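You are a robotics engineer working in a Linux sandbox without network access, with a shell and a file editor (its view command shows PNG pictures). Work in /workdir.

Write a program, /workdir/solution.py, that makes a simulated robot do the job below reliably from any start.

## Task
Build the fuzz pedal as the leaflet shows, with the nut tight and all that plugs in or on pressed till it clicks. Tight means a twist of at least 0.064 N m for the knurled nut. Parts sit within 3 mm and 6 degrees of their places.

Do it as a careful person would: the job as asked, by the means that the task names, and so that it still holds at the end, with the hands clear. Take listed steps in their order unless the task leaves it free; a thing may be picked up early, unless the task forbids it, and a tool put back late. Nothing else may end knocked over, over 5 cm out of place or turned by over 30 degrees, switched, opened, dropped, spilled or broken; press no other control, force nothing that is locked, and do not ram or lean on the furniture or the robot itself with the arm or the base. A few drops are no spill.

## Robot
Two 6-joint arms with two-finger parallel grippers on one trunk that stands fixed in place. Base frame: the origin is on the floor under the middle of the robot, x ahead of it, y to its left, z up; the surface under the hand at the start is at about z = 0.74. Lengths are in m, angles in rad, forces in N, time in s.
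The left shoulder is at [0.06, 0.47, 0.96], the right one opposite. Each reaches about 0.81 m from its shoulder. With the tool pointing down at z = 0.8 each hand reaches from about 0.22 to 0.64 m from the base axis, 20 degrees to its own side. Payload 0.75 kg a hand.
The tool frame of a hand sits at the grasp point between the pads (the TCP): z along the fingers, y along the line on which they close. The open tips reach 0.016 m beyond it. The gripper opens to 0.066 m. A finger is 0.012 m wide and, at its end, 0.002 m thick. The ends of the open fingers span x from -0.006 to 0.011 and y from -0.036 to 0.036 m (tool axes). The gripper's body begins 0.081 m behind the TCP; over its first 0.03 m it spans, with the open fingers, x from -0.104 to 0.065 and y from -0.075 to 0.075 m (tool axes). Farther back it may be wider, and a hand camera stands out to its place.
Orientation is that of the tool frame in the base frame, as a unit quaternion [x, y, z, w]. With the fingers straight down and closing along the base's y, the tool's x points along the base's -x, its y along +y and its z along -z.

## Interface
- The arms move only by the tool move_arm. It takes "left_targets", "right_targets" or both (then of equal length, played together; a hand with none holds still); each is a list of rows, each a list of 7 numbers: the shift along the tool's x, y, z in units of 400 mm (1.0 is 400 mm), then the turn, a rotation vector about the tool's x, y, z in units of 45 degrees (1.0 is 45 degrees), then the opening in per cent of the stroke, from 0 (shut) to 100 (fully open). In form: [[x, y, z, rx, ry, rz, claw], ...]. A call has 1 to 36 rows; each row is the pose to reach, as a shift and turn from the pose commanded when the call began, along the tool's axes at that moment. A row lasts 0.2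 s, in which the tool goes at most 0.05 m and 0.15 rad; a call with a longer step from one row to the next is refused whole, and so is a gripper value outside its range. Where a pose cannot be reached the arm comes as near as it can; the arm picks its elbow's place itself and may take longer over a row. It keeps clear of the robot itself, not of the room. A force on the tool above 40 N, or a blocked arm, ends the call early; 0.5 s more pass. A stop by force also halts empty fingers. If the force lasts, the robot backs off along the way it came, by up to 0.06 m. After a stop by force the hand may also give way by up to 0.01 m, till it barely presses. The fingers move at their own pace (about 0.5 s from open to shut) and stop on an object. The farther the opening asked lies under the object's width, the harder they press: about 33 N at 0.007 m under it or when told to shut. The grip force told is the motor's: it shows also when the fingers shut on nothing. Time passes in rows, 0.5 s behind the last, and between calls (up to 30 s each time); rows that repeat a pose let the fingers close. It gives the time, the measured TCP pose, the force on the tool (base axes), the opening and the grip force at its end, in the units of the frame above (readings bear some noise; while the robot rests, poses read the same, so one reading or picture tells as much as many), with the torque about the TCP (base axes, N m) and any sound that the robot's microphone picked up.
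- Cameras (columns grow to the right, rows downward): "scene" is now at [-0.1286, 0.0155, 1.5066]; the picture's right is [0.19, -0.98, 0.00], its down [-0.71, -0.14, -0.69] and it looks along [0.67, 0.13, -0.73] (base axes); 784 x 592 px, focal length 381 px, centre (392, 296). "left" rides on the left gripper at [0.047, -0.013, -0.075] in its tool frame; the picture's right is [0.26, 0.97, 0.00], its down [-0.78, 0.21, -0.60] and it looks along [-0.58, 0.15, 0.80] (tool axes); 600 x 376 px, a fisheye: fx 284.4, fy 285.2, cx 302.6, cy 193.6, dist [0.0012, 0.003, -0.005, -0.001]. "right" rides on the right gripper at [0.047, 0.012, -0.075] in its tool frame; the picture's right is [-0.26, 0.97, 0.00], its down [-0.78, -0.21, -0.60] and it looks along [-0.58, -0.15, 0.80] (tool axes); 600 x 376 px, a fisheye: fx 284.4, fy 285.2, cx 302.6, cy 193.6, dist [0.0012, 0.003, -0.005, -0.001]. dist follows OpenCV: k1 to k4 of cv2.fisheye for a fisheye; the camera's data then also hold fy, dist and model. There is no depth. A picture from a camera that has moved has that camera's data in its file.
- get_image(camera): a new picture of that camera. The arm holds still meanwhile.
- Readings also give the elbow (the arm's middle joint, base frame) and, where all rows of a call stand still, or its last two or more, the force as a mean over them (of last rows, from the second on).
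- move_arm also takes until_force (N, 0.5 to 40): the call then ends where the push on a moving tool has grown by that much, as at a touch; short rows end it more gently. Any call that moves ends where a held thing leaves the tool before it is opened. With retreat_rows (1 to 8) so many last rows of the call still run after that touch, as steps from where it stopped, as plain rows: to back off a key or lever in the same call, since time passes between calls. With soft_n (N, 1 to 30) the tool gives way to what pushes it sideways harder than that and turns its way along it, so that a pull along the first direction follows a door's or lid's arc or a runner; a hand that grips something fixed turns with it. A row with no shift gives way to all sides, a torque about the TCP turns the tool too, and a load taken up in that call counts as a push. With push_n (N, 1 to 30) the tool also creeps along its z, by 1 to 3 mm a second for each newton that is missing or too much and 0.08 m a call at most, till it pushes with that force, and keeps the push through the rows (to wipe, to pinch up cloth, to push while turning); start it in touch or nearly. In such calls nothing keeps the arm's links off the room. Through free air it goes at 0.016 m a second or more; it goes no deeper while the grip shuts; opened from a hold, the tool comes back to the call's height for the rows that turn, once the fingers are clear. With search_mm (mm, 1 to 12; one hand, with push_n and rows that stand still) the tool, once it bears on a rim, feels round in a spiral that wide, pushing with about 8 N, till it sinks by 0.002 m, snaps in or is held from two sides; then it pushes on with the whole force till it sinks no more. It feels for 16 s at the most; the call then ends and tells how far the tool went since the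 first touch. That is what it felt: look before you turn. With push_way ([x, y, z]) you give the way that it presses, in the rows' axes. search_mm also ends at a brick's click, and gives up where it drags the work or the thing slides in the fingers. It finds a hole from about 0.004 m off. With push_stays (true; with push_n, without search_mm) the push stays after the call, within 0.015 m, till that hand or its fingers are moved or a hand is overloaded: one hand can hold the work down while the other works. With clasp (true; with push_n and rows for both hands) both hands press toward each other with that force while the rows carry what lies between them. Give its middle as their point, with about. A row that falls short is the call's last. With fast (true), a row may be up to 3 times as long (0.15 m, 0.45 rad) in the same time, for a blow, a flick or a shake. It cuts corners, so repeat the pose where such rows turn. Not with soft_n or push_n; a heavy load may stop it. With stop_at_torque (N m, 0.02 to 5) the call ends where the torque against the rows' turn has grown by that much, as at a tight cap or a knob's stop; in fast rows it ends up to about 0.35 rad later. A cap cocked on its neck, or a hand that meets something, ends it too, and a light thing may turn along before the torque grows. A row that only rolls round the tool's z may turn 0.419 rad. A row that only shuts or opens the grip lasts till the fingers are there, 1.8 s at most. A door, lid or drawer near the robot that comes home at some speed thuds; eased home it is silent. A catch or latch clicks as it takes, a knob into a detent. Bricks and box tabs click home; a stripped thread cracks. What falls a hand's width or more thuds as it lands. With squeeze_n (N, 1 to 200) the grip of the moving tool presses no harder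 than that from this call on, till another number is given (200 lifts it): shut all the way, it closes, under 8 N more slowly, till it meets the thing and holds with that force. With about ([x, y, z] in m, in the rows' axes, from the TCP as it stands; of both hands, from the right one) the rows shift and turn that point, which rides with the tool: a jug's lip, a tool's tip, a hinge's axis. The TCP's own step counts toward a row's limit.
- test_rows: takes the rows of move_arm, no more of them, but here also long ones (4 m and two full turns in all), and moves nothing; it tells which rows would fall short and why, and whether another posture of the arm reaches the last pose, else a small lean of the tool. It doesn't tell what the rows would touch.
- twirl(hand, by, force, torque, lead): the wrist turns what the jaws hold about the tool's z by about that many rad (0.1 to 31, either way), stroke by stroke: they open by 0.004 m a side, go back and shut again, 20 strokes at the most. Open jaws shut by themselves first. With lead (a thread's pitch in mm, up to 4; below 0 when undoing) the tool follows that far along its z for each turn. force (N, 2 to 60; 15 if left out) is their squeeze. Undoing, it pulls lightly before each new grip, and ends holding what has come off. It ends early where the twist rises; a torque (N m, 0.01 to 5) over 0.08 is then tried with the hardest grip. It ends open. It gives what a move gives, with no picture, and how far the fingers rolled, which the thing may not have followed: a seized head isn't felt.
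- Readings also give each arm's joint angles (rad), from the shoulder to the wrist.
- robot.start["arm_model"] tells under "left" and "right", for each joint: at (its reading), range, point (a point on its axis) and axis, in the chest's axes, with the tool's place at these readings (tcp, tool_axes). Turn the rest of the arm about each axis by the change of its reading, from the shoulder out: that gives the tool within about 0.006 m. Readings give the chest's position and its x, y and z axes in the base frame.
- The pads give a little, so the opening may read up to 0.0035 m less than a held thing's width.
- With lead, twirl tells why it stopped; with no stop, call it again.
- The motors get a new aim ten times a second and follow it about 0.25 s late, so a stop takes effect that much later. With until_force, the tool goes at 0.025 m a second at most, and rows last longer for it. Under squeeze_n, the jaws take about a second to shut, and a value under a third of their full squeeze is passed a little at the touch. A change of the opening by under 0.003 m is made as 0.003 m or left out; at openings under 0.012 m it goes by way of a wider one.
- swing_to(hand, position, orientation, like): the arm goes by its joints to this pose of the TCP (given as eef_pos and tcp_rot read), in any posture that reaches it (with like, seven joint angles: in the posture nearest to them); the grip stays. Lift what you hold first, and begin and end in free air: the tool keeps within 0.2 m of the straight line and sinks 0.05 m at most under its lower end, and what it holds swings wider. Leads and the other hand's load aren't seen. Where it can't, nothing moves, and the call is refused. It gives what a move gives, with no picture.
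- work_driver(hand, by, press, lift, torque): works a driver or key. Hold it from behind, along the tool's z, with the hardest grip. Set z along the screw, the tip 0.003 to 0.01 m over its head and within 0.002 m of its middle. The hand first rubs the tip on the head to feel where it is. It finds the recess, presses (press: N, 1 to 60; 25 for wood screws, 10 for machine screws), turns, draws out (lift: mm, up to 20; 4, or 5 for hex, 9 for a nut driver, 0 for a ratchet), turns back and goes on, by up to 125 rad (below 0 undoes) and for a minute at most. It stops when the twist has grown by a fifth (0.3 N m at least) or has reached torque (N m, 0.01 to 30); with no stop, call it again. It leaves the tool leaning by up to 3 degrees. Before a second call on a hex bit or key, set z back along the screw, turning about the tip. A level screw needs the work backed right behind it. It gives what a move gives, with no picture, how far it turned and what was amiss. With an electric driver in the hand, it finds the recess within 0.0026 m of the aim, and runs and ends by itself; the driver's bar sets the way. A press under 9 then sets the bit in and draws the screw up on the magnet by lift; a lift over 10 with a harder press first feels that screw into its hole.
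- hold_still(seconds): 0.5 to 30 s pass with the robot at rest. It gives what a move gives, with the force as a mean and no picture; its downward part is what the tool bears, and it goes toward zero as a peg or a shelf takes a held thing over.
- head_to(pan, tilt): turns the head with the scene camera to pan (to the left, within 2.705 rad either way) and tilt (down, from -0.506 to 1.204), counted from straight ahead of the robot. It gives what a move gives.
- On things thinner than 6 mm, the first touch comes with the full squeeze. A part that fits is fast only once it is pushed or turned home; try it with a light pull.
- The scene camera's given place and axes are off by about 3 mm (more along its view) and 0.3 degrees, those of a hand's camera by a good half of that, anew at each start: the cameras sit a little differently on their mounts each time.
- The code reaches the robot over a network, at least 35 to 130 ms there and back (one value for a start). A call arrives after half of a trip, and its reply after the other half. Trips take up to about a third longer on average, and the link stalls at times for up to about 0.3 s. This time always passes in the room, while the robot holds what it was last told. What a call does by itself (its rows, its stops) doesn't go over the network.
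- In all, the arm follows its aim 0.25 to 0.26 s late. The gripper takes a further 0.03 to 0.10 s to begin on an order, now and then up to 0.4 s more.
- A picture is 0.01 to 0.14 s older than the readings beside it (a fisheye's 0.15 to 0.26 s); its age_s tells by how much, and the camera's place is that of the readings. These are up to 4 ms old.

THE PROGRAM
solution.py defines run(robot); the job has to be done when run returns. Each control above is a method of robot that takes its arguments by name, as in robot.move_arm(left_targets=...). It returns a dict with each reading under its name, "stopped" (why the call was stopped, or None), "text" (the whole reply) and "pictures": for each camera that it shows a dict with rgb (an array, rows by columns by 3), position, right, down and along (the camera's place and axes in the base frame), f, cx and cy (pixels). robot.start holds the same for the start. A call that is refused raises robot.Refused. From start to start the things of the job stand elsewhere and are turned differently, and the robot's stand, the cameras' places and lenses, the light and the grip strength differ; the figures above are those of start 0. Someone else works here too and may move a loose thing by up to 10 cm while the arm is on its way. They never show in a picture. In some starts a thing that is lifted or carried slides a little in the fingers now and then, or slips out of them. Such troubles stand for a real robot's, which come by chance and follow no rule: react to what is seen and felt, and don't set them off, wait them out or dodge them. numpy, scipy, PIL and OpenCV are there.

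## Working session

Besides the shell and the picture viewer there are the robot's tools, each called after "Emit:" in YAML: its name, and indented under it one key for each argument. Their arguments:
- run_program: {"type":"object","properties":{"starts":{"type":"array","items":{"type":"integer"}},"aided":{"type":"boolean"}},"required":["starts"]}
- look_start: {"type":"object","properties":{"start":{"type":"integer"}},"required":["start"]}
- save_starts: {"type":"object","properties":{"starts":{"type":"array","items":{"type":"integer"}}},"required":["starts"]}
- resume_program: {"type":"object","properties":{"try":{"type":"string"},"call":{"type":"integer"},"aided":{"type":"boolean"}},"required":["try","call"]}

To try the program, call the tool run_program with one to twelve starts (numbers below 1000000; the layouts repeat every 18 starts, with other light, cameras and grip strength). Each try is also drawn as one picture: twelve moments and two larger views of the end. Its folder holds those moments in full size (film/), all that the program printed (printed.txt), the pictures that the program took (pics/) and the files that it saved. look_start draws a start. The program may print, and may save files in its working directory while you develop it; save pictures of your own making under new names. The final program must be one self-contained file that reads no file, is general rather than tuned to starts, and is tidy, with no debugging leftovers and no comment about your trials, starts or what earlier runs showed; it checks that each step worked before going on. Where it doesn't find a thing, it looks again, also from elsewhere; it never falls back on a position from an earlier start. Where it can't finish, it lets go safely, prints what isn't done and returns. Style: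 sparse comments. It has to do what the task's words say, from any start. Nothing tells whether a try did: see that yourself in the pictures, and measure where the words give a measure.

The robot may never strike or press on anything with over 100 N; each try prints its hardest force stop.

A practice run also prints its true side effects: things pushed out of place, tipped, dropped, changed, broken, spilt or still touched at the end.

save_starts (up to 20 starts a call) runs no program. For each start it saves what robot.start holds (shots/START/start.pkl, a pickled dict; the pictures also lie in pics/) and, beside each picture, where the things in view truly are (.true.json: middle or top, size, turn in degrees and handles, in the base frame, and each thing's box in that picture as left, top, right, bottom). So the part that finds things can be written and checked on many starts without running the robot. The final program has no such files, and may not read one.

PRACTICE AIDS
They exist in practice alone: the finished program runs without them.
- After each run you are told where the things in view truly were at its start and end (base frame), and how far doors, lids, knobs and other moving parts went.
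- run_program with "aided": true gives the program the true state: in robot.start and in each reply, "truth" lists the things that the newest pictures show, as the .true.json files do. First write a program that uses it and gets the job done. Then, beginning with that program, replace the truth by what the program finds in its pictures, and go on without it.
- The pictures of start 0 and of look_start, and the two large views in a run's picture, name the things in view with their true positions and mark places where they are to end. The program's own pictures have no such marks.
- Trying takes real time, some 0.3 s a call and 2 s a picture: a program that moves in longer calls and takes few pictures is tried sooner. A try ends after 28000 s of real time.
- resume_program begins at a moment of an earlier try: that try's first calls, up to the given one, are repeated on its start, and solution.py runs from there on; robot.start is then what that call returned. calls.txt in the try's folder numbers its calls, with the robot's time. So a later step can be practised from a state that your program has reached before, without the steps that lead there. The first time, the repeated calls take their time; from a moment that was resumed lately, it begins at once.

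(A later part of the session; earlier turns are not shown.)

```bash
cd /workdir && cat src/d_vision.py src/e_fit.py src/f_arm.py
```

```text
# ---------------------------------------------------------------- pictures and model fitting

def tint(rgb):
    """Two log colour ratios and the log brightness."""
    c = np.log(np.maximum(rgb, 0) + 8.0)
    return np.stack([c[..., 0] - c[..., 1], (c[..., 0] + c[..., 1]) / 2 - c[..., 2], c.mean(-1)], -1)


TINTS = tint(np.array(list(PALETTE.values()), float))
BARE, FINGER_COLOUR, BLACK, WHITE = (COLOURS.index(c) for c in ("table", "finger", "black", "white"))


def agreement(look, colour):
    """How well (-1 to 1) pixels of View.look go with a colour of the palette."""
    a, b, level = look[..., 0], look[..., 1], look[..., 2]
    name, (ta, tb, _) = COLOURS[colour], TINTS[colour]
    vivid = ramp(np.hypot(a, b), *((0.5, 0.8) if name == "orange" else (0.13, 0.33)))
    if name == "gap":
        return np.full_like(a, 0.4)
    if hypot(ta, tb) > 0.4:
        return 2 * vivid * np.exp(-(wrap(np.arctan2(b, a) - atan2(tb, ta)) / (17 * DEG)) ** 2) - 1
    if name == "hole":
        return 2 * ramp(-level, 0, 0.6) - 1
    if name == "black":
        return 2 * ramp(-level, 0.1, 0.55) * (1 - vivid) - 1
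    if name in ("white", "cream"):
        return 1.5 * ramp(level, -0.05, 0.25) * (1 - ramp(np.hypot(a, b), 0.3, 0.5)) - 0.5
    if name == "steel":
        return (1.6 * ramp(look[..., 3], 0.03, 0.12) - 0.6) * (1 - vivid) - 0.3 * vivid
    return 0.4 - 1.4 * vivid


class View(Placed):
    """A picture with its camera's pose T; riders are bodies given in the camera's frame."""

    def __init__(self, picture, balance=(1.0, 1.0, 1.0)):
        axes = np.array([picture[k] for k in ("right", "down", "along")], float).T
        self.T = pose(picture["position"], Rotation.from_matrix(axes).as_matrix())
        self.focal = np.array([picture["f"], picture.get("fy", picture["f"])])
        self.middle = np.array([picture["cx"], picture["cy"]]) - 0.5
        self.dist = picture.get("dist")
        self.picture, self.raw, self.balance = picture, picture["rgb"], np.float32(balance)
        self.size = np.array(self.raw.shape[1::-1])
        self.riders, self.others = [], []

    def bend(self, theta):
        k = self.dist
        return 1 + theta ** 2 * (k[0] + theta ** 2 * (k[1] + theta ** 2 * (k[2] + theta ** 2 * k[3])))

    def project(self, points):
        x = (np.asarray(points) - self.T[:3, 3]) @ self.T[:3, :3]
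        if self.dist is None:
            return self.middle + self.focal * x[..., :2] / np.maximum(x[..., 2:], 1e-3)
        r = np.hypot(x[..., 0], x[..., 1])[..., None] + 1e-12
        theta = np.minimum(np.arctan2(r, x[..., 2:]), 1.6)
        return self.middle + self.focal * x[..., :2] / r * theta * self.bend(theta)

    def rays(self, uv):
        x = (np.asarray(uv, float) - self.middle) / self.focal
        if self.dist is None:
            return unit(np.concatenate([x, np.ones_like(x[..., :1])], -1)) @ self.T[:3, :3].T
        r = theta = np.hypot(x[..., 0], x[..., 1])[..., None] + 1e-12
        for _ in range(3):
            theta = r / self.bend(theta)
        return np.concatenate([x / r * np.sin(theta), np.cos(theta)], -1) @ self.T[:3, :3].T

    def on_level(self, uv, z):
        rays = self.rays(uv)
        return self.T[:3, 3] + rays * (z - self.T[2, 3]) / np.minimum(rays[..., 2:], -1e-3)

    def inside(self, uv, margin=3):
        ok = ((uv > margin) & (uv < self.size - 1 - margin)).all(-1)
        return ok if self.dist is None else ok & (np.linalg.norm(uv - self.middle, axis=-1) < 0.97 * self.focal[0] - margin)

    def sample(self, uv):
        uv = np.float32(uv)
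        x0, y0 = np.clip(uv.reshape(-1, 2).min(0) - 3, 0, self.size - 4).astype(int)
        x1, y1 = np.maximum(uv.reshape(-1, 2).max(0) + 4, [x0 + 4, y0 + 4]).astype(int)
        return cv2.remap(np.float32(self.raw[y0:y1, x0:x1]), uv[..., 0] - np.float32(x0), uv[..., 1] - np.float32(y0),
                         cv2.INTER_CUBIC, borderMode=cv2.BORDER_REPLICATE) * self.balance

    def blockers(self):
        return [b.at(self.T @ b.T) for b in self.riders] + self.others

    @cached_property
    def clear(self):
        """The pixels that show neither the lens's rim nor the fingers."""
        uv = np.stack(np.meshgrid(np.arange(1.5, self.size[0], 4), np.arange(1.5, self.size[1], 4)), -1)
        free = cast(self.riders, np.zeros(3), self.rays(uv.reshape(-1, 2)) @ self.T[:3, :3])[1] < 0
        free = cv2.erode(np.uint8(free.reshape(uv.shape[:2]) & self.inside(uv, 0)), np.ones((3, 3), np.uint8))
        return cv2.resize(free, tuple(self.size), interpolation=cv2.INTER_NEAREST) > 0

    @cached_property
    def look(self):
        """Per pixel: two colour ratios, brightness against the table nearby, and roughness."""
        look = tint(cv2.GaussianBlur(np.float32(self.raw), (0, 0), 0.6) * self.balance)
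        level = look[::4, ::4, 2]
        grey = np.float32(self.clear[::4, ::4] & (np.hypot(look[::4, ::4, 0], look[::4, ::4, 1]) < 0.2))
        weight, spread = grey, 0.022 * self.focal[0] / max(self.T[2, 3] - TABLE, 0.12) / 4
        for _ in range(3):
            table = (cv2.GaussianBlur(level * weight, (0, 0), spread) + 5e-3) / (cv2.GaussianBlur(weight, (0, 0), spread) + 1e-3)
            weight = grey / (1 + ((level - table) / 0.15) ** 4)
        level = look[..., 2].copy()
        look[..., 2] -= cv2.resize(table, tuple(self.size))
        return np.dstack([look, cv2.GaussianBlur(np.abs(level - cv2.GaussianBlur(level, (0, 0), 2)), (0, 0), 0.8)])

    def colours_at(self, bodies, uv):
        """Depth, body index, prism index and colour index that the models predict at these pixels."""
        bodies = list(bodies) + self.blockers()
        depth, which, prism = cast(bodies, self.T[:3, 3], self.rays(uv))
        colour = np.full(len(uv), BARE)
        for i in np.unique(which[which >= 0]):
            colour[which == i] = bodies[i].model.colours[prism[which == i]]
        return depth, which, prism, colour


class Outline:
    """Points on the edges of a body that a view can see, with the colours expected on either side."""

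    def __init__(self, view, body, scene, spacing=2.5):
        self.view, self.body, model = view, body, body.model
        eye = apply(inv(body.T), view.T[:3, 3])
        facing = np.einsum("efj,ej->ef", model.normals, eye - model.points[model.edges[:, 0]]) > 0
        sharp = (model.normals[:, 0] * model.normals[:, 1]).sum(1) < 0.7
        crease = facing.all(1) & sharp & model.creases[model.owner]
        edge = np.nonzero((facing[:, 0] != facing[:, 1]) | crease)[0]
        ends = view.project(apply(body.T, model.points))[model.edges[edge]]
        length = np.minimum(np.linalg.norm(ends[:, 1] - ends[:, 0], axis=1), 500) + 1e-9
        total = np.cumsum(length)
        along = np.arange(spacing / 2, total[-1], spacing)
        k = np.searchsorted(total, along)
        edge, share = edge[k], 1 - (total[k] - along) / length[k]
        a, b = model.points[model.edges[edge]].transpose(1, 0, 2)
        points = a + (b - a) * share[:, None]
        world = apply(body.T, points)
        uv = view.project(world)
        outward = model.normals[edge].sum(1)
        grazing = unit(np.where(crease[edge, None], outward, np.cross(b - a, points - eye)))
        grazing *= np.sign((grazing * outward).sum(1))[:, None]
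        rounded = points + (model.rounding[model.owner] * sharp)[edge, None] * (grazing - outward)
        normal = unit(view.project(apply(body.T, points + (b - a) * 0.01)) - uv)[:, ::-1] * [1, -1]
        inward = view.project(apply(body.T, points + (model.centres[model.owner[edge]] - points) * 0.01)) - uv
        normal *= -np.sign((normal * inward).sum(1))[:, None]
        keep = np.nonzero(view.inside(uv))[0]
        edge, share, points, world, uv, normal = (v[keep] for v in (edge, share, rounded, world, uv, normal))
        n = len(uv)
        scene = [body] + [s for s in scene if s.name != body.name]
        depth, which, prism, colour = view.colours_at(scene, np.vstack([uv - 0.4 * normal, uv + 0.9 * normal]))
        range_ = np.linalg.norm(world - view.T[:3, 3], axis=1)
        crease = crease[edge]
        keep = (which[:n] == 0) & (prism[:n] == model.owner[edge]) & (colour[n:] != FINGER_COLOUR)
        keep &= (crease | (colour[:n] != colour[n:])) & ((depth[n:] > range_ * 0.985) | (which[n:] == 0))
        keep &= model.trust[model.owner[edge]] > 0
        self.edge, self.share, self.points, self.normal = (v[keep] for v in (edge, share, points, normal))
        self.uv = view.project(apply(body.T, self.points))
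        self.inner, self.outer = colour[:n][keep], colour[n:][keep]
        self.trust = model.trust[model.owner[self.edge]] * np.where(crease[keep], 0.5, 1.0)

    def responses(self, reach, shift=0.0):
        """Offsets along the normals, the gradient there, and how well it fits the expected change of colour."""
        t = np.arange(-reach - 1.5, reach + 1.6, 0.5)
        line = (self.uv + shift)[:, None] + t[:, None] * self.normal[:, None]
        side = self.normal[:, None, ::-1] * [0.8, -0.8]
        rgb = self.view.sample(np.vstack([line - side, line, line + side])).reshape(3, *line.shape[:2], 3).mean(0)
        gradient = np.linalg.norm(rgb[:, 4:-2] - rgb[:, 2:-4], axis=-1)
        level = rgb.mean(-1)
        strength = gradient / (20 + (level[:, 6:] + level[:, :-6]) / 2)
        look = tint(rgb) * [1, 1, 0.3]
        change = look[:, :-6] - look[:, 6:]
        expected = (TINTS[self.inner] - TINTS[self.outer]) * [1, 1, 0.3]
        agree = np.einsum("ntc,nc->nt", change, unit(expected)) / (np.linalg.norm(change, axis=-1) + 0.03)
        coloured = np.linalg.norm(expected[:, :2], axis=1) > 0.3
        dark = (self.inner == BLACK) != (self.outer == BLACK)
        floor = np.where(coloured, 0.0, np.where(dark, 0.3, 0.8))[:, None]
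        return t[3:-3], gradient, np.clip(1.4 * agree, floor, 1) * strength ** 2 / (strength ** 2 + 0.1 ** 2)

    def match(self, reach):
        """For each point the offset of the picture's edge, and the match's quality."""
        t, gradient, score = self.responses(reach + 0.5)
        peak = (gradient[:, 1:-1] >= gradient[:, :-2]) & (gradient[:, 1:-1] > gradient[:, 2:])
        merit = peak * score[:, 1:-1] * np.exp(-(t[1:-1] / reach) ** 2) * gradient[:, 1:-1] ** 0.5
        i, k = np.arange(len(merit)), merit.argmax(1) + 1
        a, b, c = gradient[i, k - 1], gradient[i, k], gradient[i, k + 1]
        self.miss = t[k] + np.clip(0.25 * (a - c) / np.minimum(a - 2 * b + c, -1e-6), -0.25, 0.25)
        self.quality = score[i, k] * (merit.max(1) > 0)

    def support(self):
        """The share of the outline that the picture confirms."""
        return (self.trust * self.quality * np.exp(-(self.miss / 0.9) ** 2)).sum() / (self.trust.sum() + 1e-9)

    def slopes(self):
        """World points, and how far each edge point moves along its normal per metre in the world."""
        world = apply(self.body.T, self.points)
        uv = self.view.project(world)
        moved = self.view.project(world[:, None] + np.eye(3) * 1e-5) - uv[:, None]
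        return world, np.einsum("nkc,nc->nk", moved, self.normal) / 1e-5, ((uv - self.uv) * self.normal).sum(1)


class Fit:
    """Moves bodies and cameras until the models' edges lie on the pictures' edges."""

    def __init__(self, scene=()):
        self.scene, self.nodes, self.priors, self.pairs, self.outlines = list(scene), [], [], [], []

    def free(self, node, shift, turn, parent=None, mean=None, axes=np.eye(3)):
        """Lets node move about mean (its pose in parent), with spreads in mm and degrees along axes."""
        if node not in self.nodes:
            self.nodes.append(node)
        if mean is None:
            mean = node.T if parent is None else inv(parent.T) @ node.T
        spread = np.r_[np.ones(3) * shift * MM, np.ones(3) * turn * DEG]
        self.priors.append((node, parent, mean, np.kron(np.eye(2), axes.T) / spread[:, None]))
        return self

    def see(self, views, bodies):
        self.pairs += itertools.product(views, bodies)
        return self

    def trace(self, reach):
        bodies = list({b.name: b for b in self.scene + [b for _, b in self.pairs]}.values())
        self.outlines = [Outline(view, body, bodies) for view, body in self.pairs]
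        self.outlines = [o for o in self.outlines if len(o.uv) >= 6]
        for outline in self.outlines:
            outline.match(reach)

    def columns(self, node):
        return slice(6 * self.nodes.index(node), 6 * self.nodes.index(node) + 6)

    def edge_rows(self, outline, scale):
        world, slope, moved = outline.slopes()
        nodes = [node for node in (outline.body, outline.view) if node in self.nodes]
        J = np.hstack([np.c_[slope, np.cross(world - node.T[:3, 3], slope)] * (1 if node is outline.body else -1)
                       for node in nodes])
        miss = outline.miss - moved
        weight = outline.trust * outline.quality / (1 + (miss / scale) ** 2) ** 2
        weight /= 0.45 ** 2 * (1 + weight.sum() / 200)
        return np.r_[tuple(self.columns(node) for node in nodes)], J, miss, weight

    def prior_rows(self, node, parent, mean, root):
        base = np.eye(4) if parent is None else parent.T
        turn = base[:3, :3].T
        J = np.zeros((6, 6 * len(self.nodes)))
        J[:, self.columns(node)] = np.kron(np.eye(2), turn)
        if parent in self.nodes:
            block = -np.kron(np.eye(2), turn)
            block[:3, 3:] = turn @ np.cross(np.eye(3), node.T[:3, 3] - base[:3, 3])
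            J[:, self.columns(parent)] = block
        return root @ J, -root @ offset(inv(base) @ node.T, mean)

    def normal_equations(self, scale):
        H, g = np.zeros((6 * len(self.nodes),) * 2), np.zeros(6 * len(self.nodes))
        for prior in self.priors:
            J, miss = self.prior_rows(*prior)
            H, g = H + J.T @ J, g + J.T @ miss
        for outline in self.outlines:
            k, J, miss, weight = self.edge_rows(outline, scale)
            # Blur swells or shrinks a whole outline alike; that must not pass for a change of distance.
            swell, total = J.T @ weight, weight.sum() + 1 / 0.15 ** 2
            H[np.ix_(k, k)] += (J.T * weight) @ J - np.outer(swell, swell) / total
            g[k] += J.T @ (weight * miss) - swell * (weight @ miss) / total
        return H, g

    def step(self, scale):
        self.information, g = self.normal_equations(scale)
        step = np.linalg.solve(self.information, g)
        for node in self.nodes:
            node.shift(step[self.columns(node)])

    def solve(self, reaches=(4, 2.5, 1.5, 1.5)):
        for reach in reaches:
            self.trace(reach)
            for scale in (1.0, 0.7, 0.55):
                self.step(scale * reach)
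        self.trace(1.5)
        return self

    def support(self, body=None, view=None):
        chosen = [o for o in self.outlines if body in (None, o.body) and view in (None, o.view)]
        return sum(o.support() * o.trust.sum() for o in chosen) / (sum(o.trust.sum() for o in chosen) + 4)


def best_shift(outlines, reach):
    """The shift in the picture, in pixels, that lays these outlines of one view best on its edges."""
    steps = np.arange(-reach, reach + 0.1)
    shifts = np.stack(np.meshgrid(steps, steps), -1).reshape(-1, 2)
    total, count = np.zeros(len(shifts)), 1e-9
    for outline in outlines:
        t, _, score = outline.responses(1.5 * reach)
        k = np.rint((outline.normal @ shifts.T - t[0]) * 2).astype(int)
        total += outline.trust @ np.take_along_axis(score, k, 1)
        count += outline.trust.sum()
    total = total / count - 0.1 * (shifts ** 2).sum(1) / reach ** 2
    return shifts[total.argmax()]



# ---------------------------------------------------------------- arms

UPPER_ARM, UPPER_ARM_BEND, FOREARM, HAND_LENGTH = hypot(0.05955, 0.3), atan2(0.05955, 0.3), 0.3, 0.1997
WRIST_TO_TOOL = np.array([[0, 0, 1.0], [0, 1, 0], [-1, 0, 0]])
JOINT_LOW = np.array([-3.0, -1.7, 0.42, -2.2, 0.2, -2.95])
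JOINT_HIGH = np.array([3.0, 1.2, 2.9, 2.2, 2.1, 2.95])
DOWN = np.diag([-1.0, 1, -1])
STROKE = 0.066
STIFFNESS = np.array([43, 265, 227, 10, 90, 10])


class Trouble(Exception):
    """Something did not go as planned."""


class Stuck(Exception):
    """The job cannot go on."""


class Linkage:
    """An arm's kinematics, and what is known of the errors in its readings."""

    def __init__(self, hand, mount):
        self.hand, self.side = hand, 1 if hand == "right" else -1
        self.shoulder = np.array([0.06, -0.47 * self.side, 0.96])
        self.mount, self.offsets, self.balance = mount, np.zeros(6), np.ones(3)

    def shift(self, step):
        self.offsets = self.offsets + step

    def forward(self, q):
        R = rot_z(self.side * q[0]) @ rot_y(q[1])
        p = self.shoulder + R @ [0.05955, 0, 0.3]
        R = R @ rot_y(q[2] - pi / 2)
        p = p + R[:, 0] * FOREARM
        R = R @ rot_x(self.side * q[3]) @ rot_y(q[4]) @ rot_x(self.side * q[5])
        return pose(p + R[:, 0] * HAND_LENGTH, R @ WRIST_TO_TOOL)

    def joints(self, T):
        """The joint angles for a tool pose, or for each of a list of them."""
        T = np.asarray(T)
        x, y, z = (T[..., :3, 3] - T[..., :3, 2] * HAND_LENGTH - self.shoulder).T
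        span = np.clip(np.sqrt(x * x + y * y + z * z), 0.05, UPPER_ARM + FOREARM - 1e-6)
        lift = np.arctan2(np.hypot(x, y), z) - np.arccos((UPPER_ARM ** 2 + span ** 2 - FOREARM ** 2) / (2 * UPPER_ARM * span))
        bend = np.arccos((span ** 2 - UPPER_ARM ** 2 - FOREARM ** 2) / (2 * UPPER_ARM * FOREARM))
        turn = np.arctan2(y, x)
        forearm = Rotation.from_euler("ZY", np.array([turn, lift + bend - pi / 2]).T)
        W = (forearm.inv().as_matrix() @ T[..., :3, :3] @ WRIST_TO_TOOL.T).T
        return np.array([self.side * turn, lift - UPPER_ARM_BEND, bend + UPPER_ARM_BEND,
                         self.side * np.arctan2(W[0, 1], -W[0, 2]), np.arctan2(np.hypot(W[0, 1], W[0, 2]), W[0, 0]),
                         self.side * np.arctan2(W[1, 0], W[2, 0])]).T

    def leeway(self, T):
        """How far the joints are from their limits at a pose; below zero it is out of reach."""
        q = self.joints(T) - self.offsets
        return np.minimum(q - JOINT_LOW, JOINT_HIGH - q).min(-1)

    def jacobian(self, q, rider=np.eye(4)):
        T = self.forward(q) @ rider
        return np.array([offset(self.forward(q + d * 1e-6) @ rider, T) * 1e6 for d in np.eye(6)]).T

    def camera(self, read):
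        return self.forward(read + self.offsets) @ self.mount

    def view(self, picture, read, gap):
        view = View(picture, self.balance)
        view.arm, view.read, view.gap = self, read, gap
        self.refresh(view)
        return view

    def refresh(self, view):
        view.T, view.balance = self.camera(view.read), np.float32(self.balance)
        view.riders = [finger.at(inv(self.mount) @ finger.T) for finger in fingers(view.gap)]


def hull_points():
    def rings(low, high, shares, across):
        u, v = np.meshgrid(np.linspace(0, 1, across[0]), np.linspace(0, 1, across[1]))
        mix = np.stack([(1 - u) * (1 - v), u * (1 - v), u * v, (1 - u) * v], -1).reshape(-1, 4)
        return np.vstack([mix @ (low + (high - low) * share) for share in shares])

    blade = rings(*np.split(FINGERS[1].prisms[0].points, 2), np.linspace(0, 1, 14) ** 1.5, (5, 2))
    carrier = rings(*np.split(box(3, 17, -50, -81, 52, 22, "finger").points, 2), (0, 1), (5, 2))
    face = grid(np.linspace(-104, 65, 12), np.linspace(-75, 75, 11), [-81]) * MM
    face = face[np.abs(face[:, 1]) < np.interp(face[:, 0], [-0.104, -0.042, 0.037, 0.065], [0.036, 0.076, 0.076, 0.046])]
    rim = face[ConvexHull(face[:, :2]).vertices]
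    wrist = [rot_z(a * DEG) @ [0.055, 0, z] for a in range(0, 360, 45) for z in (-0.14, -0.17, -0.2)]
    return np.vstack([blade, carrier]), face, np.vstack([rim, rim - [0, 0, 0.03], wrist, [[-0.11, 0, -0.13]]])


FINGER_HULL, PALM_HULL, WRIST_HULL = hull_points()


def hull(gap):
    """Points on the outside of a hand, in its tool frame."""
    return np.vstack([(FINGER_HULL + [0, gap / 2, 0]) * [1, s, 1] for s in (-1, 1)] + [PALM_HULL, WRIST_HULL])


class Arm(Linkage):
    """Drives one arm, leaning against each joint's friction and learning how far it droops."""

    def __init__(self, robot, hand, readings):
        self.robot, self.hand, self.readings = robot, hand, readings
        super().__init__(hand, inv(self.reported) @ View(readings["pictures"][hand]).T)
        self.aim, self.aim_known = self.read, False
        self.droop, self.lean = np.zeros(6), np.zeros(6)
        self.opening, self.load, self.clicked = STROKE, None, False

    def reading(self, name):
        return np.array(self.readings[f"{self.hand}_{name}"], float)

    @property
    def reported(self):
        return pose(self.reading("eef_pos"), Rotation.from_quat(self.reading("tcp_rot")).as_matrix())

    @property
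    def read(self):
        return self.joints(self.reported)

    @property
    def tool(self):
        return self.forward(self.read + self.offsets)

    @property
    def gap(self):
        return float(self.reading("finger_gap"))

    def call(self, name, **arguments):
        reply = getattr(self.robot, name)(**arguments)
        self.readings.update(reply)
        for sound in re.findall(r"snap|click|pop", "".join(re.findall(r"heard:.*", reply["text"]))):
            self.clicked = sound != "pop"
        return reply

    def send(self, aims, **options):
        """Plays joint aims as rows."""
        rows = []
        for before, after in zip([self.aim] + list(aims), aims):
            step = offset(self.forward(after), self.forward(before))
            count = int(max(np.linalg.norm(step[:3]) / 0.046, np.linalg.norm(step[3:]) / 0.14)) + 1
            rows += list(np.linspace(before, after, count + 1)[1:])
        for part in np.array_split(np.array(rows), (len(rows) + 35) // 36):
            start = inv(self.forward(self.aim))
            steps = [offset(start @ self.forward(aim), np.eye(4)) / np.repeat([0.4, pi / 4], 3) for aim in part]
            targets = [[*step.tolist(), 100 * self.opening / STROKE] for step in steps]
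            reply = self.call("move_arm", **{f"{self.hand}_targets": targets}, **options)
            self.aim = part[-1]
            if reply["stopped"] or "out of reach" in reply["text"]:
                self.aim, self.aim_known = self.read, False
                raise Trouble(reply["stopped"] or "a pose was out of reach")

    def aim_for(self, q, step):
        self.lean = np.clip(self.lean + step / 0.001, -1, 1)
        return q - self.offsets + self.droop + self.lean * np.array([5.3, 8.5 + 8.5 * abs(q[1]), 7.5, 3, 2, 4.5]) * 1e-3

    def paced(self, path, stride):
        """Rows along a path of joint angles that start and end gently."""
        poses = [self.forward(q) for q in path]
        steps = np.array([offset(a, b) for a, b in zip(poses[1:], poses)])
        costs = np.maximum(np.linalg.norm(steps[:, :3], axis=1) / stride, np.linalg.norm(steps[:, 3:], axis=1) / 0.12)
        costs = np.r_[0, np.cumsum(costs + 1e-9)]
        count = int(costs[-1] + 1.7)
        marks = np.minimum((np.arange(count) + 0.5) / max(count - 1, 0.5), 1) * costs[-1]
        return list(np.array([np.interp(marks, costs, joint) for joint in np.transpose(path)]).T)

    def straight(self, start, end):
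        return self.joints([nudge(start, offset(end, start) * share) for share in np.linspace(0, 1, 9)])

    def follow(self, rows, learn=0.8):
        aims = [self.aim_for(q, q - before) for before, q in zip([self.read + self.offsets] + rows, rows)]
        self.send(aims + aims[-1:])
        miss = (rows[-1] - self.offsets - self.read) * (np.abs(self.lean) > 0.9)
        self.droop = np.clip(self.droop + learn * miss * [1, 1, 1, 0.75, 0.6, 0.75], -0.05, 0.05)

    def line(self, T, stride=0.025, learn=0.8):
        self.follow(self.paced(self.straight(self.tool, T), stride), learn)

    def descend(self, T, heights):
        """Comes down over T in small steps, each of which trims the last one's miss; gives the miss sideways."""
        for height in heights:
            self.line(raised(T, height), 0.004, 0.4)
        return np.linalg.norm(self.miss(T)[:2])

    def anchor(self):
        """Makes the robot's command equal to the aim again; only in free air."""
        if not self.aim_known:
            T = self.forward(self.aim)
            self.call("swing_to", hand=self.hand, position=T[:3, 3].tolist(),
                      orientation=Rotation.from_matrix(T[:3, :3]).as_quat().tolist(), like=self.reading("joint angles").tolist())
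            self.aim_known = True

    def miss(self, T):
        """From the fingertips to where they would be at T."""
        return apply(T, FINGERTIP) - apply(self.tool, FINGERTIP)

    def press(self, force):
        """Aims the joints so that the fingertips push straight down from where they are."""
        q = self.read + self.offsets
        give = -force * self.jacobian(q, pose(FINGERTIP))[2] / STIFFNESS
        self.lean = np.zeros(6)
        aim = self.aim_for(q, give * [0, 1, 1, 0, 0, 0]) + give
        self.send([*np.linspace(self.aim, aim, 5)[1:], aim])

    def grip(self, opening, relax=False):
        """Sets the opening; with relax the arm stops pushing as the fingers move."""
        self.opening, aim = min(opening, STROKE), self.aim
        if relax:
            self.lean, aim = np.zeros(6), self.read + self.droop
        self.send([aim] * 2)

    def look(self):
        return self.view(self.robot.get_image(camera=self.hand)["pictures"][self.hand], self.read, self.gap)
```

```bash
cd /workdir && cat src/g_find.py src/h_plan.py
```

```text
# ---------------------------------------------------------------- finding the parts

WORK_AREA = np.array([[0.14, -0.58], [0.78, 0.5]])
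FAR = 0.42


def blobs(view, key):
    """Patches of a colour: pixel, place over the table, area in mm2, and whether all of it shows."""
    mask = np.uint8((agreement(view.look, COLOURS.index(key)) > 0) & view.clear)
    mask = cv2.morphologyEx(mask, cv2.MORPH_CLOSE, np.ones((3, 3), np.uint8))
    _, labels, stats, centres = cv2.connectedComponentsWithStats(mask)
    cut = set(np.unique(labels[cv2.dilate(np.uint8(~view.clear), np.ones((3, 3), np.uint8)) > 0]))
    places = view.on_level(centres, TABLE + 8 * MM)
    ranges = np.linalg.norm(places - view.T[:3, 3], axis=1)
    areas = stats[:, cv2.CC_STAT_AREA] * (ranges / MM / view.focal[0]) ** 2
    wanted = (stats[:, cv2.CC_STAT_AREA] >= 10) & (ranges < FAR) & (places[:, :2] > WORK_AREA[0]).all(1) & (places[:, :2] < WORK_AREA[1]).all(1)
    return [(centres[i], places[i], areas[i], i not in cut) for i in np.nonzero(wanted)[0] if i]


def clusters(points, radius):
    """Index lists of the points that lie together, the fullest first."""
    points, groups = np.array(points).reshape(-1, 3), []
    near = np.linalg.norm(points[:, None] - points, axis=2) < radius
    while near.any():
        groups.append(np.nonzero(near[near.sum(1).argmax()])[0])
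        near[groups[-1]] = near[:, groups[-1]] = False
    return groups


def resting(model, R, place):
    """The pose of a model that lies on the table, turned by R, with its main piece over place."""
    return pose([*(place[:2] - (R @ model.centres[0])[:2]), TABLE - (model.points @ R[2]).min()], R)


class Patch:
    """What a view shows on a level grid round a place, to be compared with a model laid there."""

    def __init__(self, view, model, key, place, reach, scene):
        self.eye, self.key, self.shifts = view.T[:3, 3], COLOURS.index(key), 0
        self.cell = min(model.radius / 14, 2.5 * MM)
        self.margin = int(reach / self.cell)
        half = int(1.15 * (model.radius + min(model.radius, 0.015)) / self.cell) + self.margin
        steps = np.arange(-half, half + 1) * self.cell
        points = place + np.stack(np.meshgrid(steps, steps, [0]), -1)[:, :, 0]
        uv = np.float32(view.project(points))
        rays = unit(points - self.eye)
        others = [body for body in scene + view.others if np.linalg.norm(body.centre - place) < body.model.radius + 2 * half * self.cell]
        self.seen = np.float32((cv2.remap(np.uint8(view.clear), uv, None, cv2.INTER_NEAREST) > 0) &
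                               (cast(others, self.eye, rays.reshape(-1, 3))[1] < 0).reshape(uv.shape[:2]))
        inner = slice(self.margin, len(steps) - self.margin)
        self.rays, look = rays[inner, inner], cv2.remap(view.look, uv, None, cv2.INTER_LINEAR)
        slack = np.ones((3, 3) if model.radius > 0.04 else (1, 1), np.uint8)
        self.agree = {c: cv2.dilate(np.float32(agreement(look, c)), slack) * self.seen for c in {*model.colours, self.key, BARE}}

    def compare(self, body):
        """For each shift of the body: its likeness, and the share of it in sight."""
        depth, prism = body.model.cast(apply(inv(body.T), self.eye), self.rays.reshape(-1, 3) @ body.T[:3, :3])
        colour = np.where(prism < 0, -1, body.model.colours[prism]).reshape(self.rays.shape[:2])
        # Only the top of a white thing is brighter than the table.
        height = np.where(colour == WHITE, depth.reshape(colour.shape) * self.rays[..., 2], -1)
        colour[(colour == WHITE) & (height < height.max() - 0.7 * MM)] = BARE
        shape = np.uint8(colour >= 0)
        ring = np.float32(cv2.dilate(shape, np.ones((7, 7), np.uint8)) - cv2.dilate(shape, np.ones((3, 3), np.uint8)))
        layers = {c: np.float32(colour == c) for c in np.unique(colour[colour >= 0])}
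        weights = {c: (layer.sum() + 10) ** -0.5 for c, layer in layers.items()}
        total = sum(weights[c] * layers[c].sum() for c in layers)
        likeness = sum(cv2.matchTemplate(self.agree[c], layers[c] * weights[c], cv2.TM_CCORR) for c in layers) / total
        likeness -= cv2.matchTemplate(np.maximum(self.agree[self.key], 0), ring, cv2.TM_CCORR) / ring.sum()
        return likeness, cv2.matchTemplate(self.seen, np.float32(shape), cv2.TM_CCORR) / shape.sum()


def best_views(views, place, scene, count, favoured):
    def merit(view):
        uv = view.project(place + np.array([[0, 0, 0], [1, 0, 0], [-1, 0, 0], [0, 1, 0], [0, -1, 0]]) * 0.012)
        uv = uv[view.inside(uv)]
        shown = (view.colours_at(scene, uv)[1] < 0).sum() if len(uv) else 0
        distance = np.linalg.norm(place - view.T[:3, 3])
        return shown ** 2 / distance * (distance < FAR) * (1 if view in favoured else 0.4)

    merits = np.array([merit(view) for view in views])
    return [views[i] for i in np.argsort(-merits)[:count] if merits[i] > 0.3 * merits.max()]


def likeness(views, body, key, scene):
    """How well the colours of the pictures go with a body."""
    place = apply(body.T, body.model.centres[0])
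    sums = np.sum([Patch(view, body.model, key, place, 0, scene).compare(body) for view in views], 0).ravel()
    return sums[0] / (sums[1] + 0.1)


def fit_resting(views, body, scene, reaches):
    """Fits a body that lies on a level; gives how well the pictures bear it out."""
    fit = Fit(scene).free(body, [8, 8, 0.3], [0.5, 0.5, 15]).see(views, [body])
    for view in views[1:]:
        fit.free(view, 0.5, 0.15)
    before = [view.T for view in views]
    fit.solve(reaches)
    for view, T in zip(views, before):
        view.T = T
    return fit.support()


def orient(views, body, scene):
    """Turns a body about its axis till its mark lies where the views show it; gives by what margin."""
    points, measure, count = MARKS[body.name.split()[-1]]
    turns, scores = [body.T @ pose(R=rot_z(2 * pi * k / count)) for k in range(count)], []
    for T in turns:
        values = [[-1e-9]]
        for view in views:
            world = apply(T, points)
            uv = view.project(world)
            depth = view.colours_at([body.at(T)] + scene, uv)[0]
            shown = view.inside(uv) & (depth > np.linalg.norm(world - view.T[:3, 3], axis=1) - 1.5 * MM)
            if shown.any():
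                values.append(measure(cv2.remap(view.look, np.float32(uv[None, shown]), None, cv2.INTER_LINEAR)[0]))
        scores.append(np.concatenate(values).mean())
    body.T = turns[np.argmax(scores)]
    return max(scores) - np.median(scores)


def recognise(views, name, part, place, reach, scene):
    """The best pose of a part within reach of a place, as (score, body)."""
    model, guesses = part.model, []
    for R in part.rests:
        middle = apply(resting(model, R, place), model.centres[0])
        patches = [Patch(view, model, part.key, middle, reach, scene) for view in views]
        cell, margin, odd = patches[0].cell, patches[0].margin, 0.08 * (R is not part.rests[0])
        turns = part.turns if abs(R[2, 2]) > 0.9 else 1
        count = int(2.6 * model.radius / cell / turns) if turns else 1
        for yaw in np.arange(count) * 2 * pi / (count * (turns or 1)):
            body = Body(name, model, resting(model, rot_z(yaw) @ R, place))
            alike, shown = np.sum([patch.compare(body) for patch in patches], 0)
            score = alike / (shown + 0.3 * len(views))
            row, column = np.unravel_index(score.argmax(), score.shape)
            body.shift(np.array([column - margin, row - margin, 0, 0, 0, 0]) * cell)
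            guesses.append((score.max() - odd, odd, body))
    guesses.sort(key=lambda guess: -guess[0])
    pixels = np.clip(1.5 * cell * views[0].focal[0] / np.linalg.norm(place - views[0].T[:3, 3]), 3, 8)
    results = []
    for score, odd, body in guesses:
        if score < max(guesses[0][0] - 0.12, 0) or len(results) == 4:
            break
        if all(np.abs(body.points - other.points).max() > 0.45 * model.radius for _, other in results):
            support = fit_resting(views, body, scene, (pixels, 0.6 * pixels, 1.8))
            results.append(((support + likeness(views, body, part.key, scene)) / 2 - odd, body))
    return max(results, key=lambda result: result[0], default=(0.0, None))


def find_parts(views, parts, scene):
    """Looks for these parts (name: Part) wherever the views show their colours; gives name: (score, body)."""
    found, scene = {}, list(scene)
    for key in ("orange", "board", "brass", "teal", "purple", "green", "red", "blue", "yellow", "gold", "white", "black"):
        names = [name for name, part in parts.items() if part.key == key]
        if not names:
            continue
        area, large = parts[names[0]].area, parts[names[0]].model.radius > 0.04
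        seeds = [(view, place) for view in views for uv, place, size, _ in blobs(view, key)
                 if min(0.2 * area, 300) < size < 2.5 * area and view.colours_at(scene, uv[None])[1][0] < 0]
        results, sure = [], []
        for group in clusters([place for _, place in seeds], 0.06 if large else 0.012)[:4 + 2 * len(names)]:
            place, showing = np.mean([seeds[i][1] for i in group], 0), [seeds[i][0] for i in group]
            chosen = best_views(views, place, scene, 2 if large else 3, showing)
            here = [recognise(chosen, name, part, place, 0.06 if large else 0.01, scene)
                    for name in names for part in (parts[name], ON_STAND.get(name)) if part and chosen]
            results += [result for result in here if result[1]]
            sure += [body.name for score, body in here if score > 0.6 and score == max(s for s, _ in here)]
            if all(sure.count(name) > (name.startswith("transistor") and len(names) > 1) for name in names):
                break
        for score, body in sorted(results, key=lambda result: -result[0]):
            taken = any(other.distance(body.centre[None])[0] < 4 * MM for other in scene if other.name != f"{body.name} stand")
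            if score > 0.28 and body.name not in found and not taken:
                found[body.name] = score, body
                scene.append(body)
    return found


class Spot(Outline):
    """A point seen at a pixel, in the guise of an outline."""

    def __init__(self, view, body, uv):
        self.view, self.body, self.points, self.uv, self.normal = view, body, np.zeros((2, 3)), np.array([uv, uv]), np.eye(2)
        self.miss, self.trust, self.quality = np.zeros(2), np.full(2, 0.3), np.ones(2)


class Calibration(Fit):
    """A fit in which each view is tied to its arm, whose joints read wrong by unknown offsets."""

    def __init__(self, views, scene=()):
        super().__init__(scene)
        self.views, self.arms = views, list(dict.fromkeys(view.arm for view in views))
        self.nodes = views + self.arms

    def normal_equations(self, scale):
        H, g = super().normal_equations(scale)
        root = 1 / np.repeat([0.6 * MM, 0.003], 3)
        for view in self.views:
            k = np.r_[self.columns(view), self.columns(view.arm)]
            J = np.c_[np.eye(6), -view.arm.jacobian(view.read + view.arm.offsets, view.arm.mount)] * root[:, None]
            H[np.ix_(k, k)] += J.T @ J
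            g[k] -= J.T @ (root * offset(view.T, view.arm.camera(view.read)))
        for arm in self.arms:
            k = self.columns(arm)
            H[k, k] += np.eye(6) / 0.03 ** 2
            g[k] -= arm.offsets / 0.03 ** 2
        return H, g


def calibrate_roughly(views):
    """Finds the joint offsets that make the views agree on where the coloured patches are."""
    keys = {"red": 340, "yellow": 340, "blue": 340, "purple": 380, "green": 380, "gold": 150, "teal": 900}
    seen = {key: [(view, uv) for view in views for uv, _, area, whole in blobs(view, key) if whole and 0.5 < area / size < 1.6]
            for key, size in keys.items()}
    for radius, scale in ((0.045, 12), (0.025, 6), (0.012, 3), (0.008, 2)):
        fit = Calibration(views)
        for sightings in seen.values():
            places = [view.on_level(uv, TABLE + 8 * MM) for view, uv in sightings]
            for group in clusters(places, radius):
                if len(group) > 1:
                    mark = Body("mark", None, pose(np.mean([places[i] for i in group], 0)))
                    fit.free(mark, [50, 50, 1.5], 1)
                    fit.outlines += [Spot(sightings[i][0], mark, sightings[i][1]) for i in group]
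        for factor in (2, 1.4, 1, 1):
            fit.step(factor * scale)


def calibrate_finely(views, bodies):
    fit = Calibration(views, bodies)
    for body in bodies:
        fit.free(body, [50, 50, 0.3], [0.3, 0.3, 10])
        fit.see([view for view in views if np.linalg.norm(body.centre - view.T[:3, 3]) < 0.34], [body])
    return fit.solve((3, 2, 1.5))


def find_kit(views):
    """Finds the parts, calibrates the arms on the plainest, then looks anew for the rest."""
    calibrate_roughly(views)
    plain = {name: part for name, part in KIT.items() if part.key not in ("white", "black", "gold")}
    found = {name: result for name, result in find_parts(views, plain, []).items() if result[0] > 0.5}
    calibrate_finely(views, [body for _, body in found.values()])
    rest = {name: part for name, part in KIT.items() if name not in found}
    found |= find_parts(views, rest, [body for _, body in found.values()])
    calibrate_finely(views, [body for score, body in found.values() if score > 0.4])
    return found


def balance_colours(views):
    """Sets each camera's gains so that the table comes out mid grey."""
    table = np.stack(np.meshgrid(np.linspace(0.3, 0.6, 15), np.linspace(-0.2, 0.2, 15), [TABLE]), -1).reshape(-1, 3)
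    pixels = []
    for view in views:
        uv = view.project(table)
        u, v = uv[view.inside(uv)].astype(int).T
        pixels.append(view.raw[v, u][view.clear[v, u]] + 1.0)
    pixels = np.vstack(pixels)
    level = pixels.mean(1, keepdims=True)
    return PALETTE["table"][0] / (np.median(level) * np.median(pixels / level, 0))


def fit_mount(views):
    """The camera's pose on the hand, from where it sees the fingers in all these views."""
    eye, pair = copy.copy(views[0]), fingers(views[0].gap)
    eye.T, eye.riders = eye.arm.mount, []
    eye.raw = np.sort([view.raw for view in views], axis=0)[len(views) // 2:-2].mean(0)
    fit = Fit().free(eye, 2.5, 0.2)
    steps = np.arange(-8, 8.1, 0.8) * MM
    shifts = np.stack(np.meshgrid(steps, steps, steps), -1).reshape(-1, 3)
    contrast = 0
    for finger in pair:
        outline = Outline(eye, finger, pair, spacing=6)
        uv = eye.project(apply(finger.T, outline.points) - shifts[:, None])
        contrast += (eye.sample(uv + 3 * outline.normal) - eye.sample(uv - 3 * outline.normal)).mean((1, 2))
    eye.shift(np.r_[shifts[contrast.argmax()], 0, 0, 0])
    for reach in (4, 3, 2, 1.5):
        fit.outlines = [Outline(eye, finger, pair, spacing=1.5) for finger in pair]
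        for outline in fit.outlines:
            outline.inner[:] = BLACK
            outline.trust *= np.where(outline.points[:, 2] > -0.015, 1, 0.1)
            outline.match(reach)
        for scale in (1.0, 0.7):
            fit.step(scale * reach)
    return eye.T


# ---------------------------------------------------------------- planning

def floor(points):
    """The height of the table, or of the robot's own deck."""
    return np.where(points[..., 0] < 0.19, 0.85, TABLE)


class Bench:
    """What stands on the table, and the room that it leaves."""

    def __init__(self):
        self.bodies, self.far, self.daring = {}, 0.6, 0.0
        self.fence = ConvexHull(CORE)

    def adopt(self, body, views):
        """Notes a part that these views show, and its stand if it lies on one."""
        name, scene = body.name, [other for other in self.others() if not other.name.startswith(body.name)]
        if name.split()[-1] in MARKS and body.T[2, 2] > 0.9:
            orient(best_views(views, body.centre, scene, 5, views), body, scene)
        if name in STANDS and body.model is ON_STAND[name].model:
            self.bodies[f"{name} stand"], body.model = Body(f"{name} stand", STANDS[name], body.T), KIT[name].model
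        self.bodies[name] = body

    @contextmanager
    def supposing(self, bodies):
        real, self.bodies = self.bodies, bodies
        try:
            yield
        finally:
            self.bodies = real

    def mark_out(self):
        """The parts show how far the free table top reaches."""
        points = np.vstack([body.points[:, :2] for body in self.bodies.values()] + [self.fence.points])
        self.fence, self.far = ConvexHull(points), max(self.far, points[:, 0].max() + 8 * MM)

    def outside(self, points):
        return (points[..., :2] @ self.fence.equations[:, :2].T + self.fence.equations[:, 2]).max(-1)

    def ground(self, points):
        """The height to stay above: table, strange things at the sides, leaflets at the back."""
        sides = np.clip(2 * (self.outside(points) - 0.03 - self.daring), 0, 0.09) * (np.abs(points[..., 1]) > 0.2)
        return floor(points) + np.maximum(sides, 2.8 * (points[..., 0] - self.far - self.daring))

    def others(self, name=None):
        return [body for body in self.bodies.values() if body.name != name]

    def room(self, points, name, limit):
        """Each point's distance from the ground and from all bodies but one, if under limit."""
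        room = np.minimum(points[:, 2] - self.ground(points), limit)
        for body in self.others(name):
            local = apply(inv(body.T), points)
            near = np.nonzero(((local > body.model.low - limit) & (local < body.model.high + limit)).all(1))[0]
            if len(near):
                room[near] = np.minimum(room[near], body.model.distance(local[near]))
        return room

    def free_space(self, points, name):
        """How far places on the table are from the nearest body but one, or from its known extent."""
        return np.min([0.01 - self.outside(points)] + [body.gap_to(points) for body in self.others(name)], 0)

    def gap_round(self, body):
        return self.free_space(apply(body.T, body.model.lattice), body.name).min()

    def clearance(self, T, gap, name):
        """The room round a hand, in units of the least that will do."""
        points = hull(gap)
        return (self.room(apply(T, points), name, 0.012) / (0.4 * MM + 0.035 * (FINGERTIP[2] - points[:, 2]))).min()

    def lift_needed(self, points, name):
        needed = (self.ground(points) - points[:, 2]).max()
        for body in self.others(name):
            near = np.linalg.norm(points[:, :2] - body.centre[:2], axis=1) < body.model.radius + 0.015
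            if near.any():
                needed = max(needed, body.points[:, 2].max() - points[near, 2].min())
        return max(needed + 0.015, 0.0)

    def travel(self, arm, T):
        """Up, across just over everything on the way, and straight down to T."""
        points, name = hull(max(arm.opening, arm.gap))[::3], arm.load and arm.load.name
        if arm.load:
            points = np.vstack([points, arm.load.points])

        def lifted(T):
            return raised(T, self.lift_needed(apply(T, points), name))

        start, end = lifted(arm.tool), lifted(T)
        if not arm.aim_known:
            arm.line(start, learn=0)
            arm.anchor()
        poses = [arm.forward(q) for q in np.linspace(arm.joints(start), arm.joints(end), 40)]
        lifts = ndimage.maximum_filter1d([self.lift_needed(apply(P, points), name) for P in poses], 5)
        poses = [raised(P, lift) for P, lift in zip(poses, ndimage.uniform_filter1d(lifts, 3))]
        legs = [arm.straight(arm.tool, poses[0]), arm.joints(poses), arm.straight(poses[-1], T)]
        legs = [np.clip(leg, JOINT_LOW + arm.offsets - 0.03, JOINT_HIGH + arm.offsets + 0.03) for leg in legs]
        arm.follow([q for leg, stride in zip(legs, (0.025, 0.035, 0.025)) for q in arm.paced(leg, stride)])


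CORE = np.array([[0.3, -0.2], [0.3, 0.2], [0.58, 0.2], [0.58, -0.2]])
```

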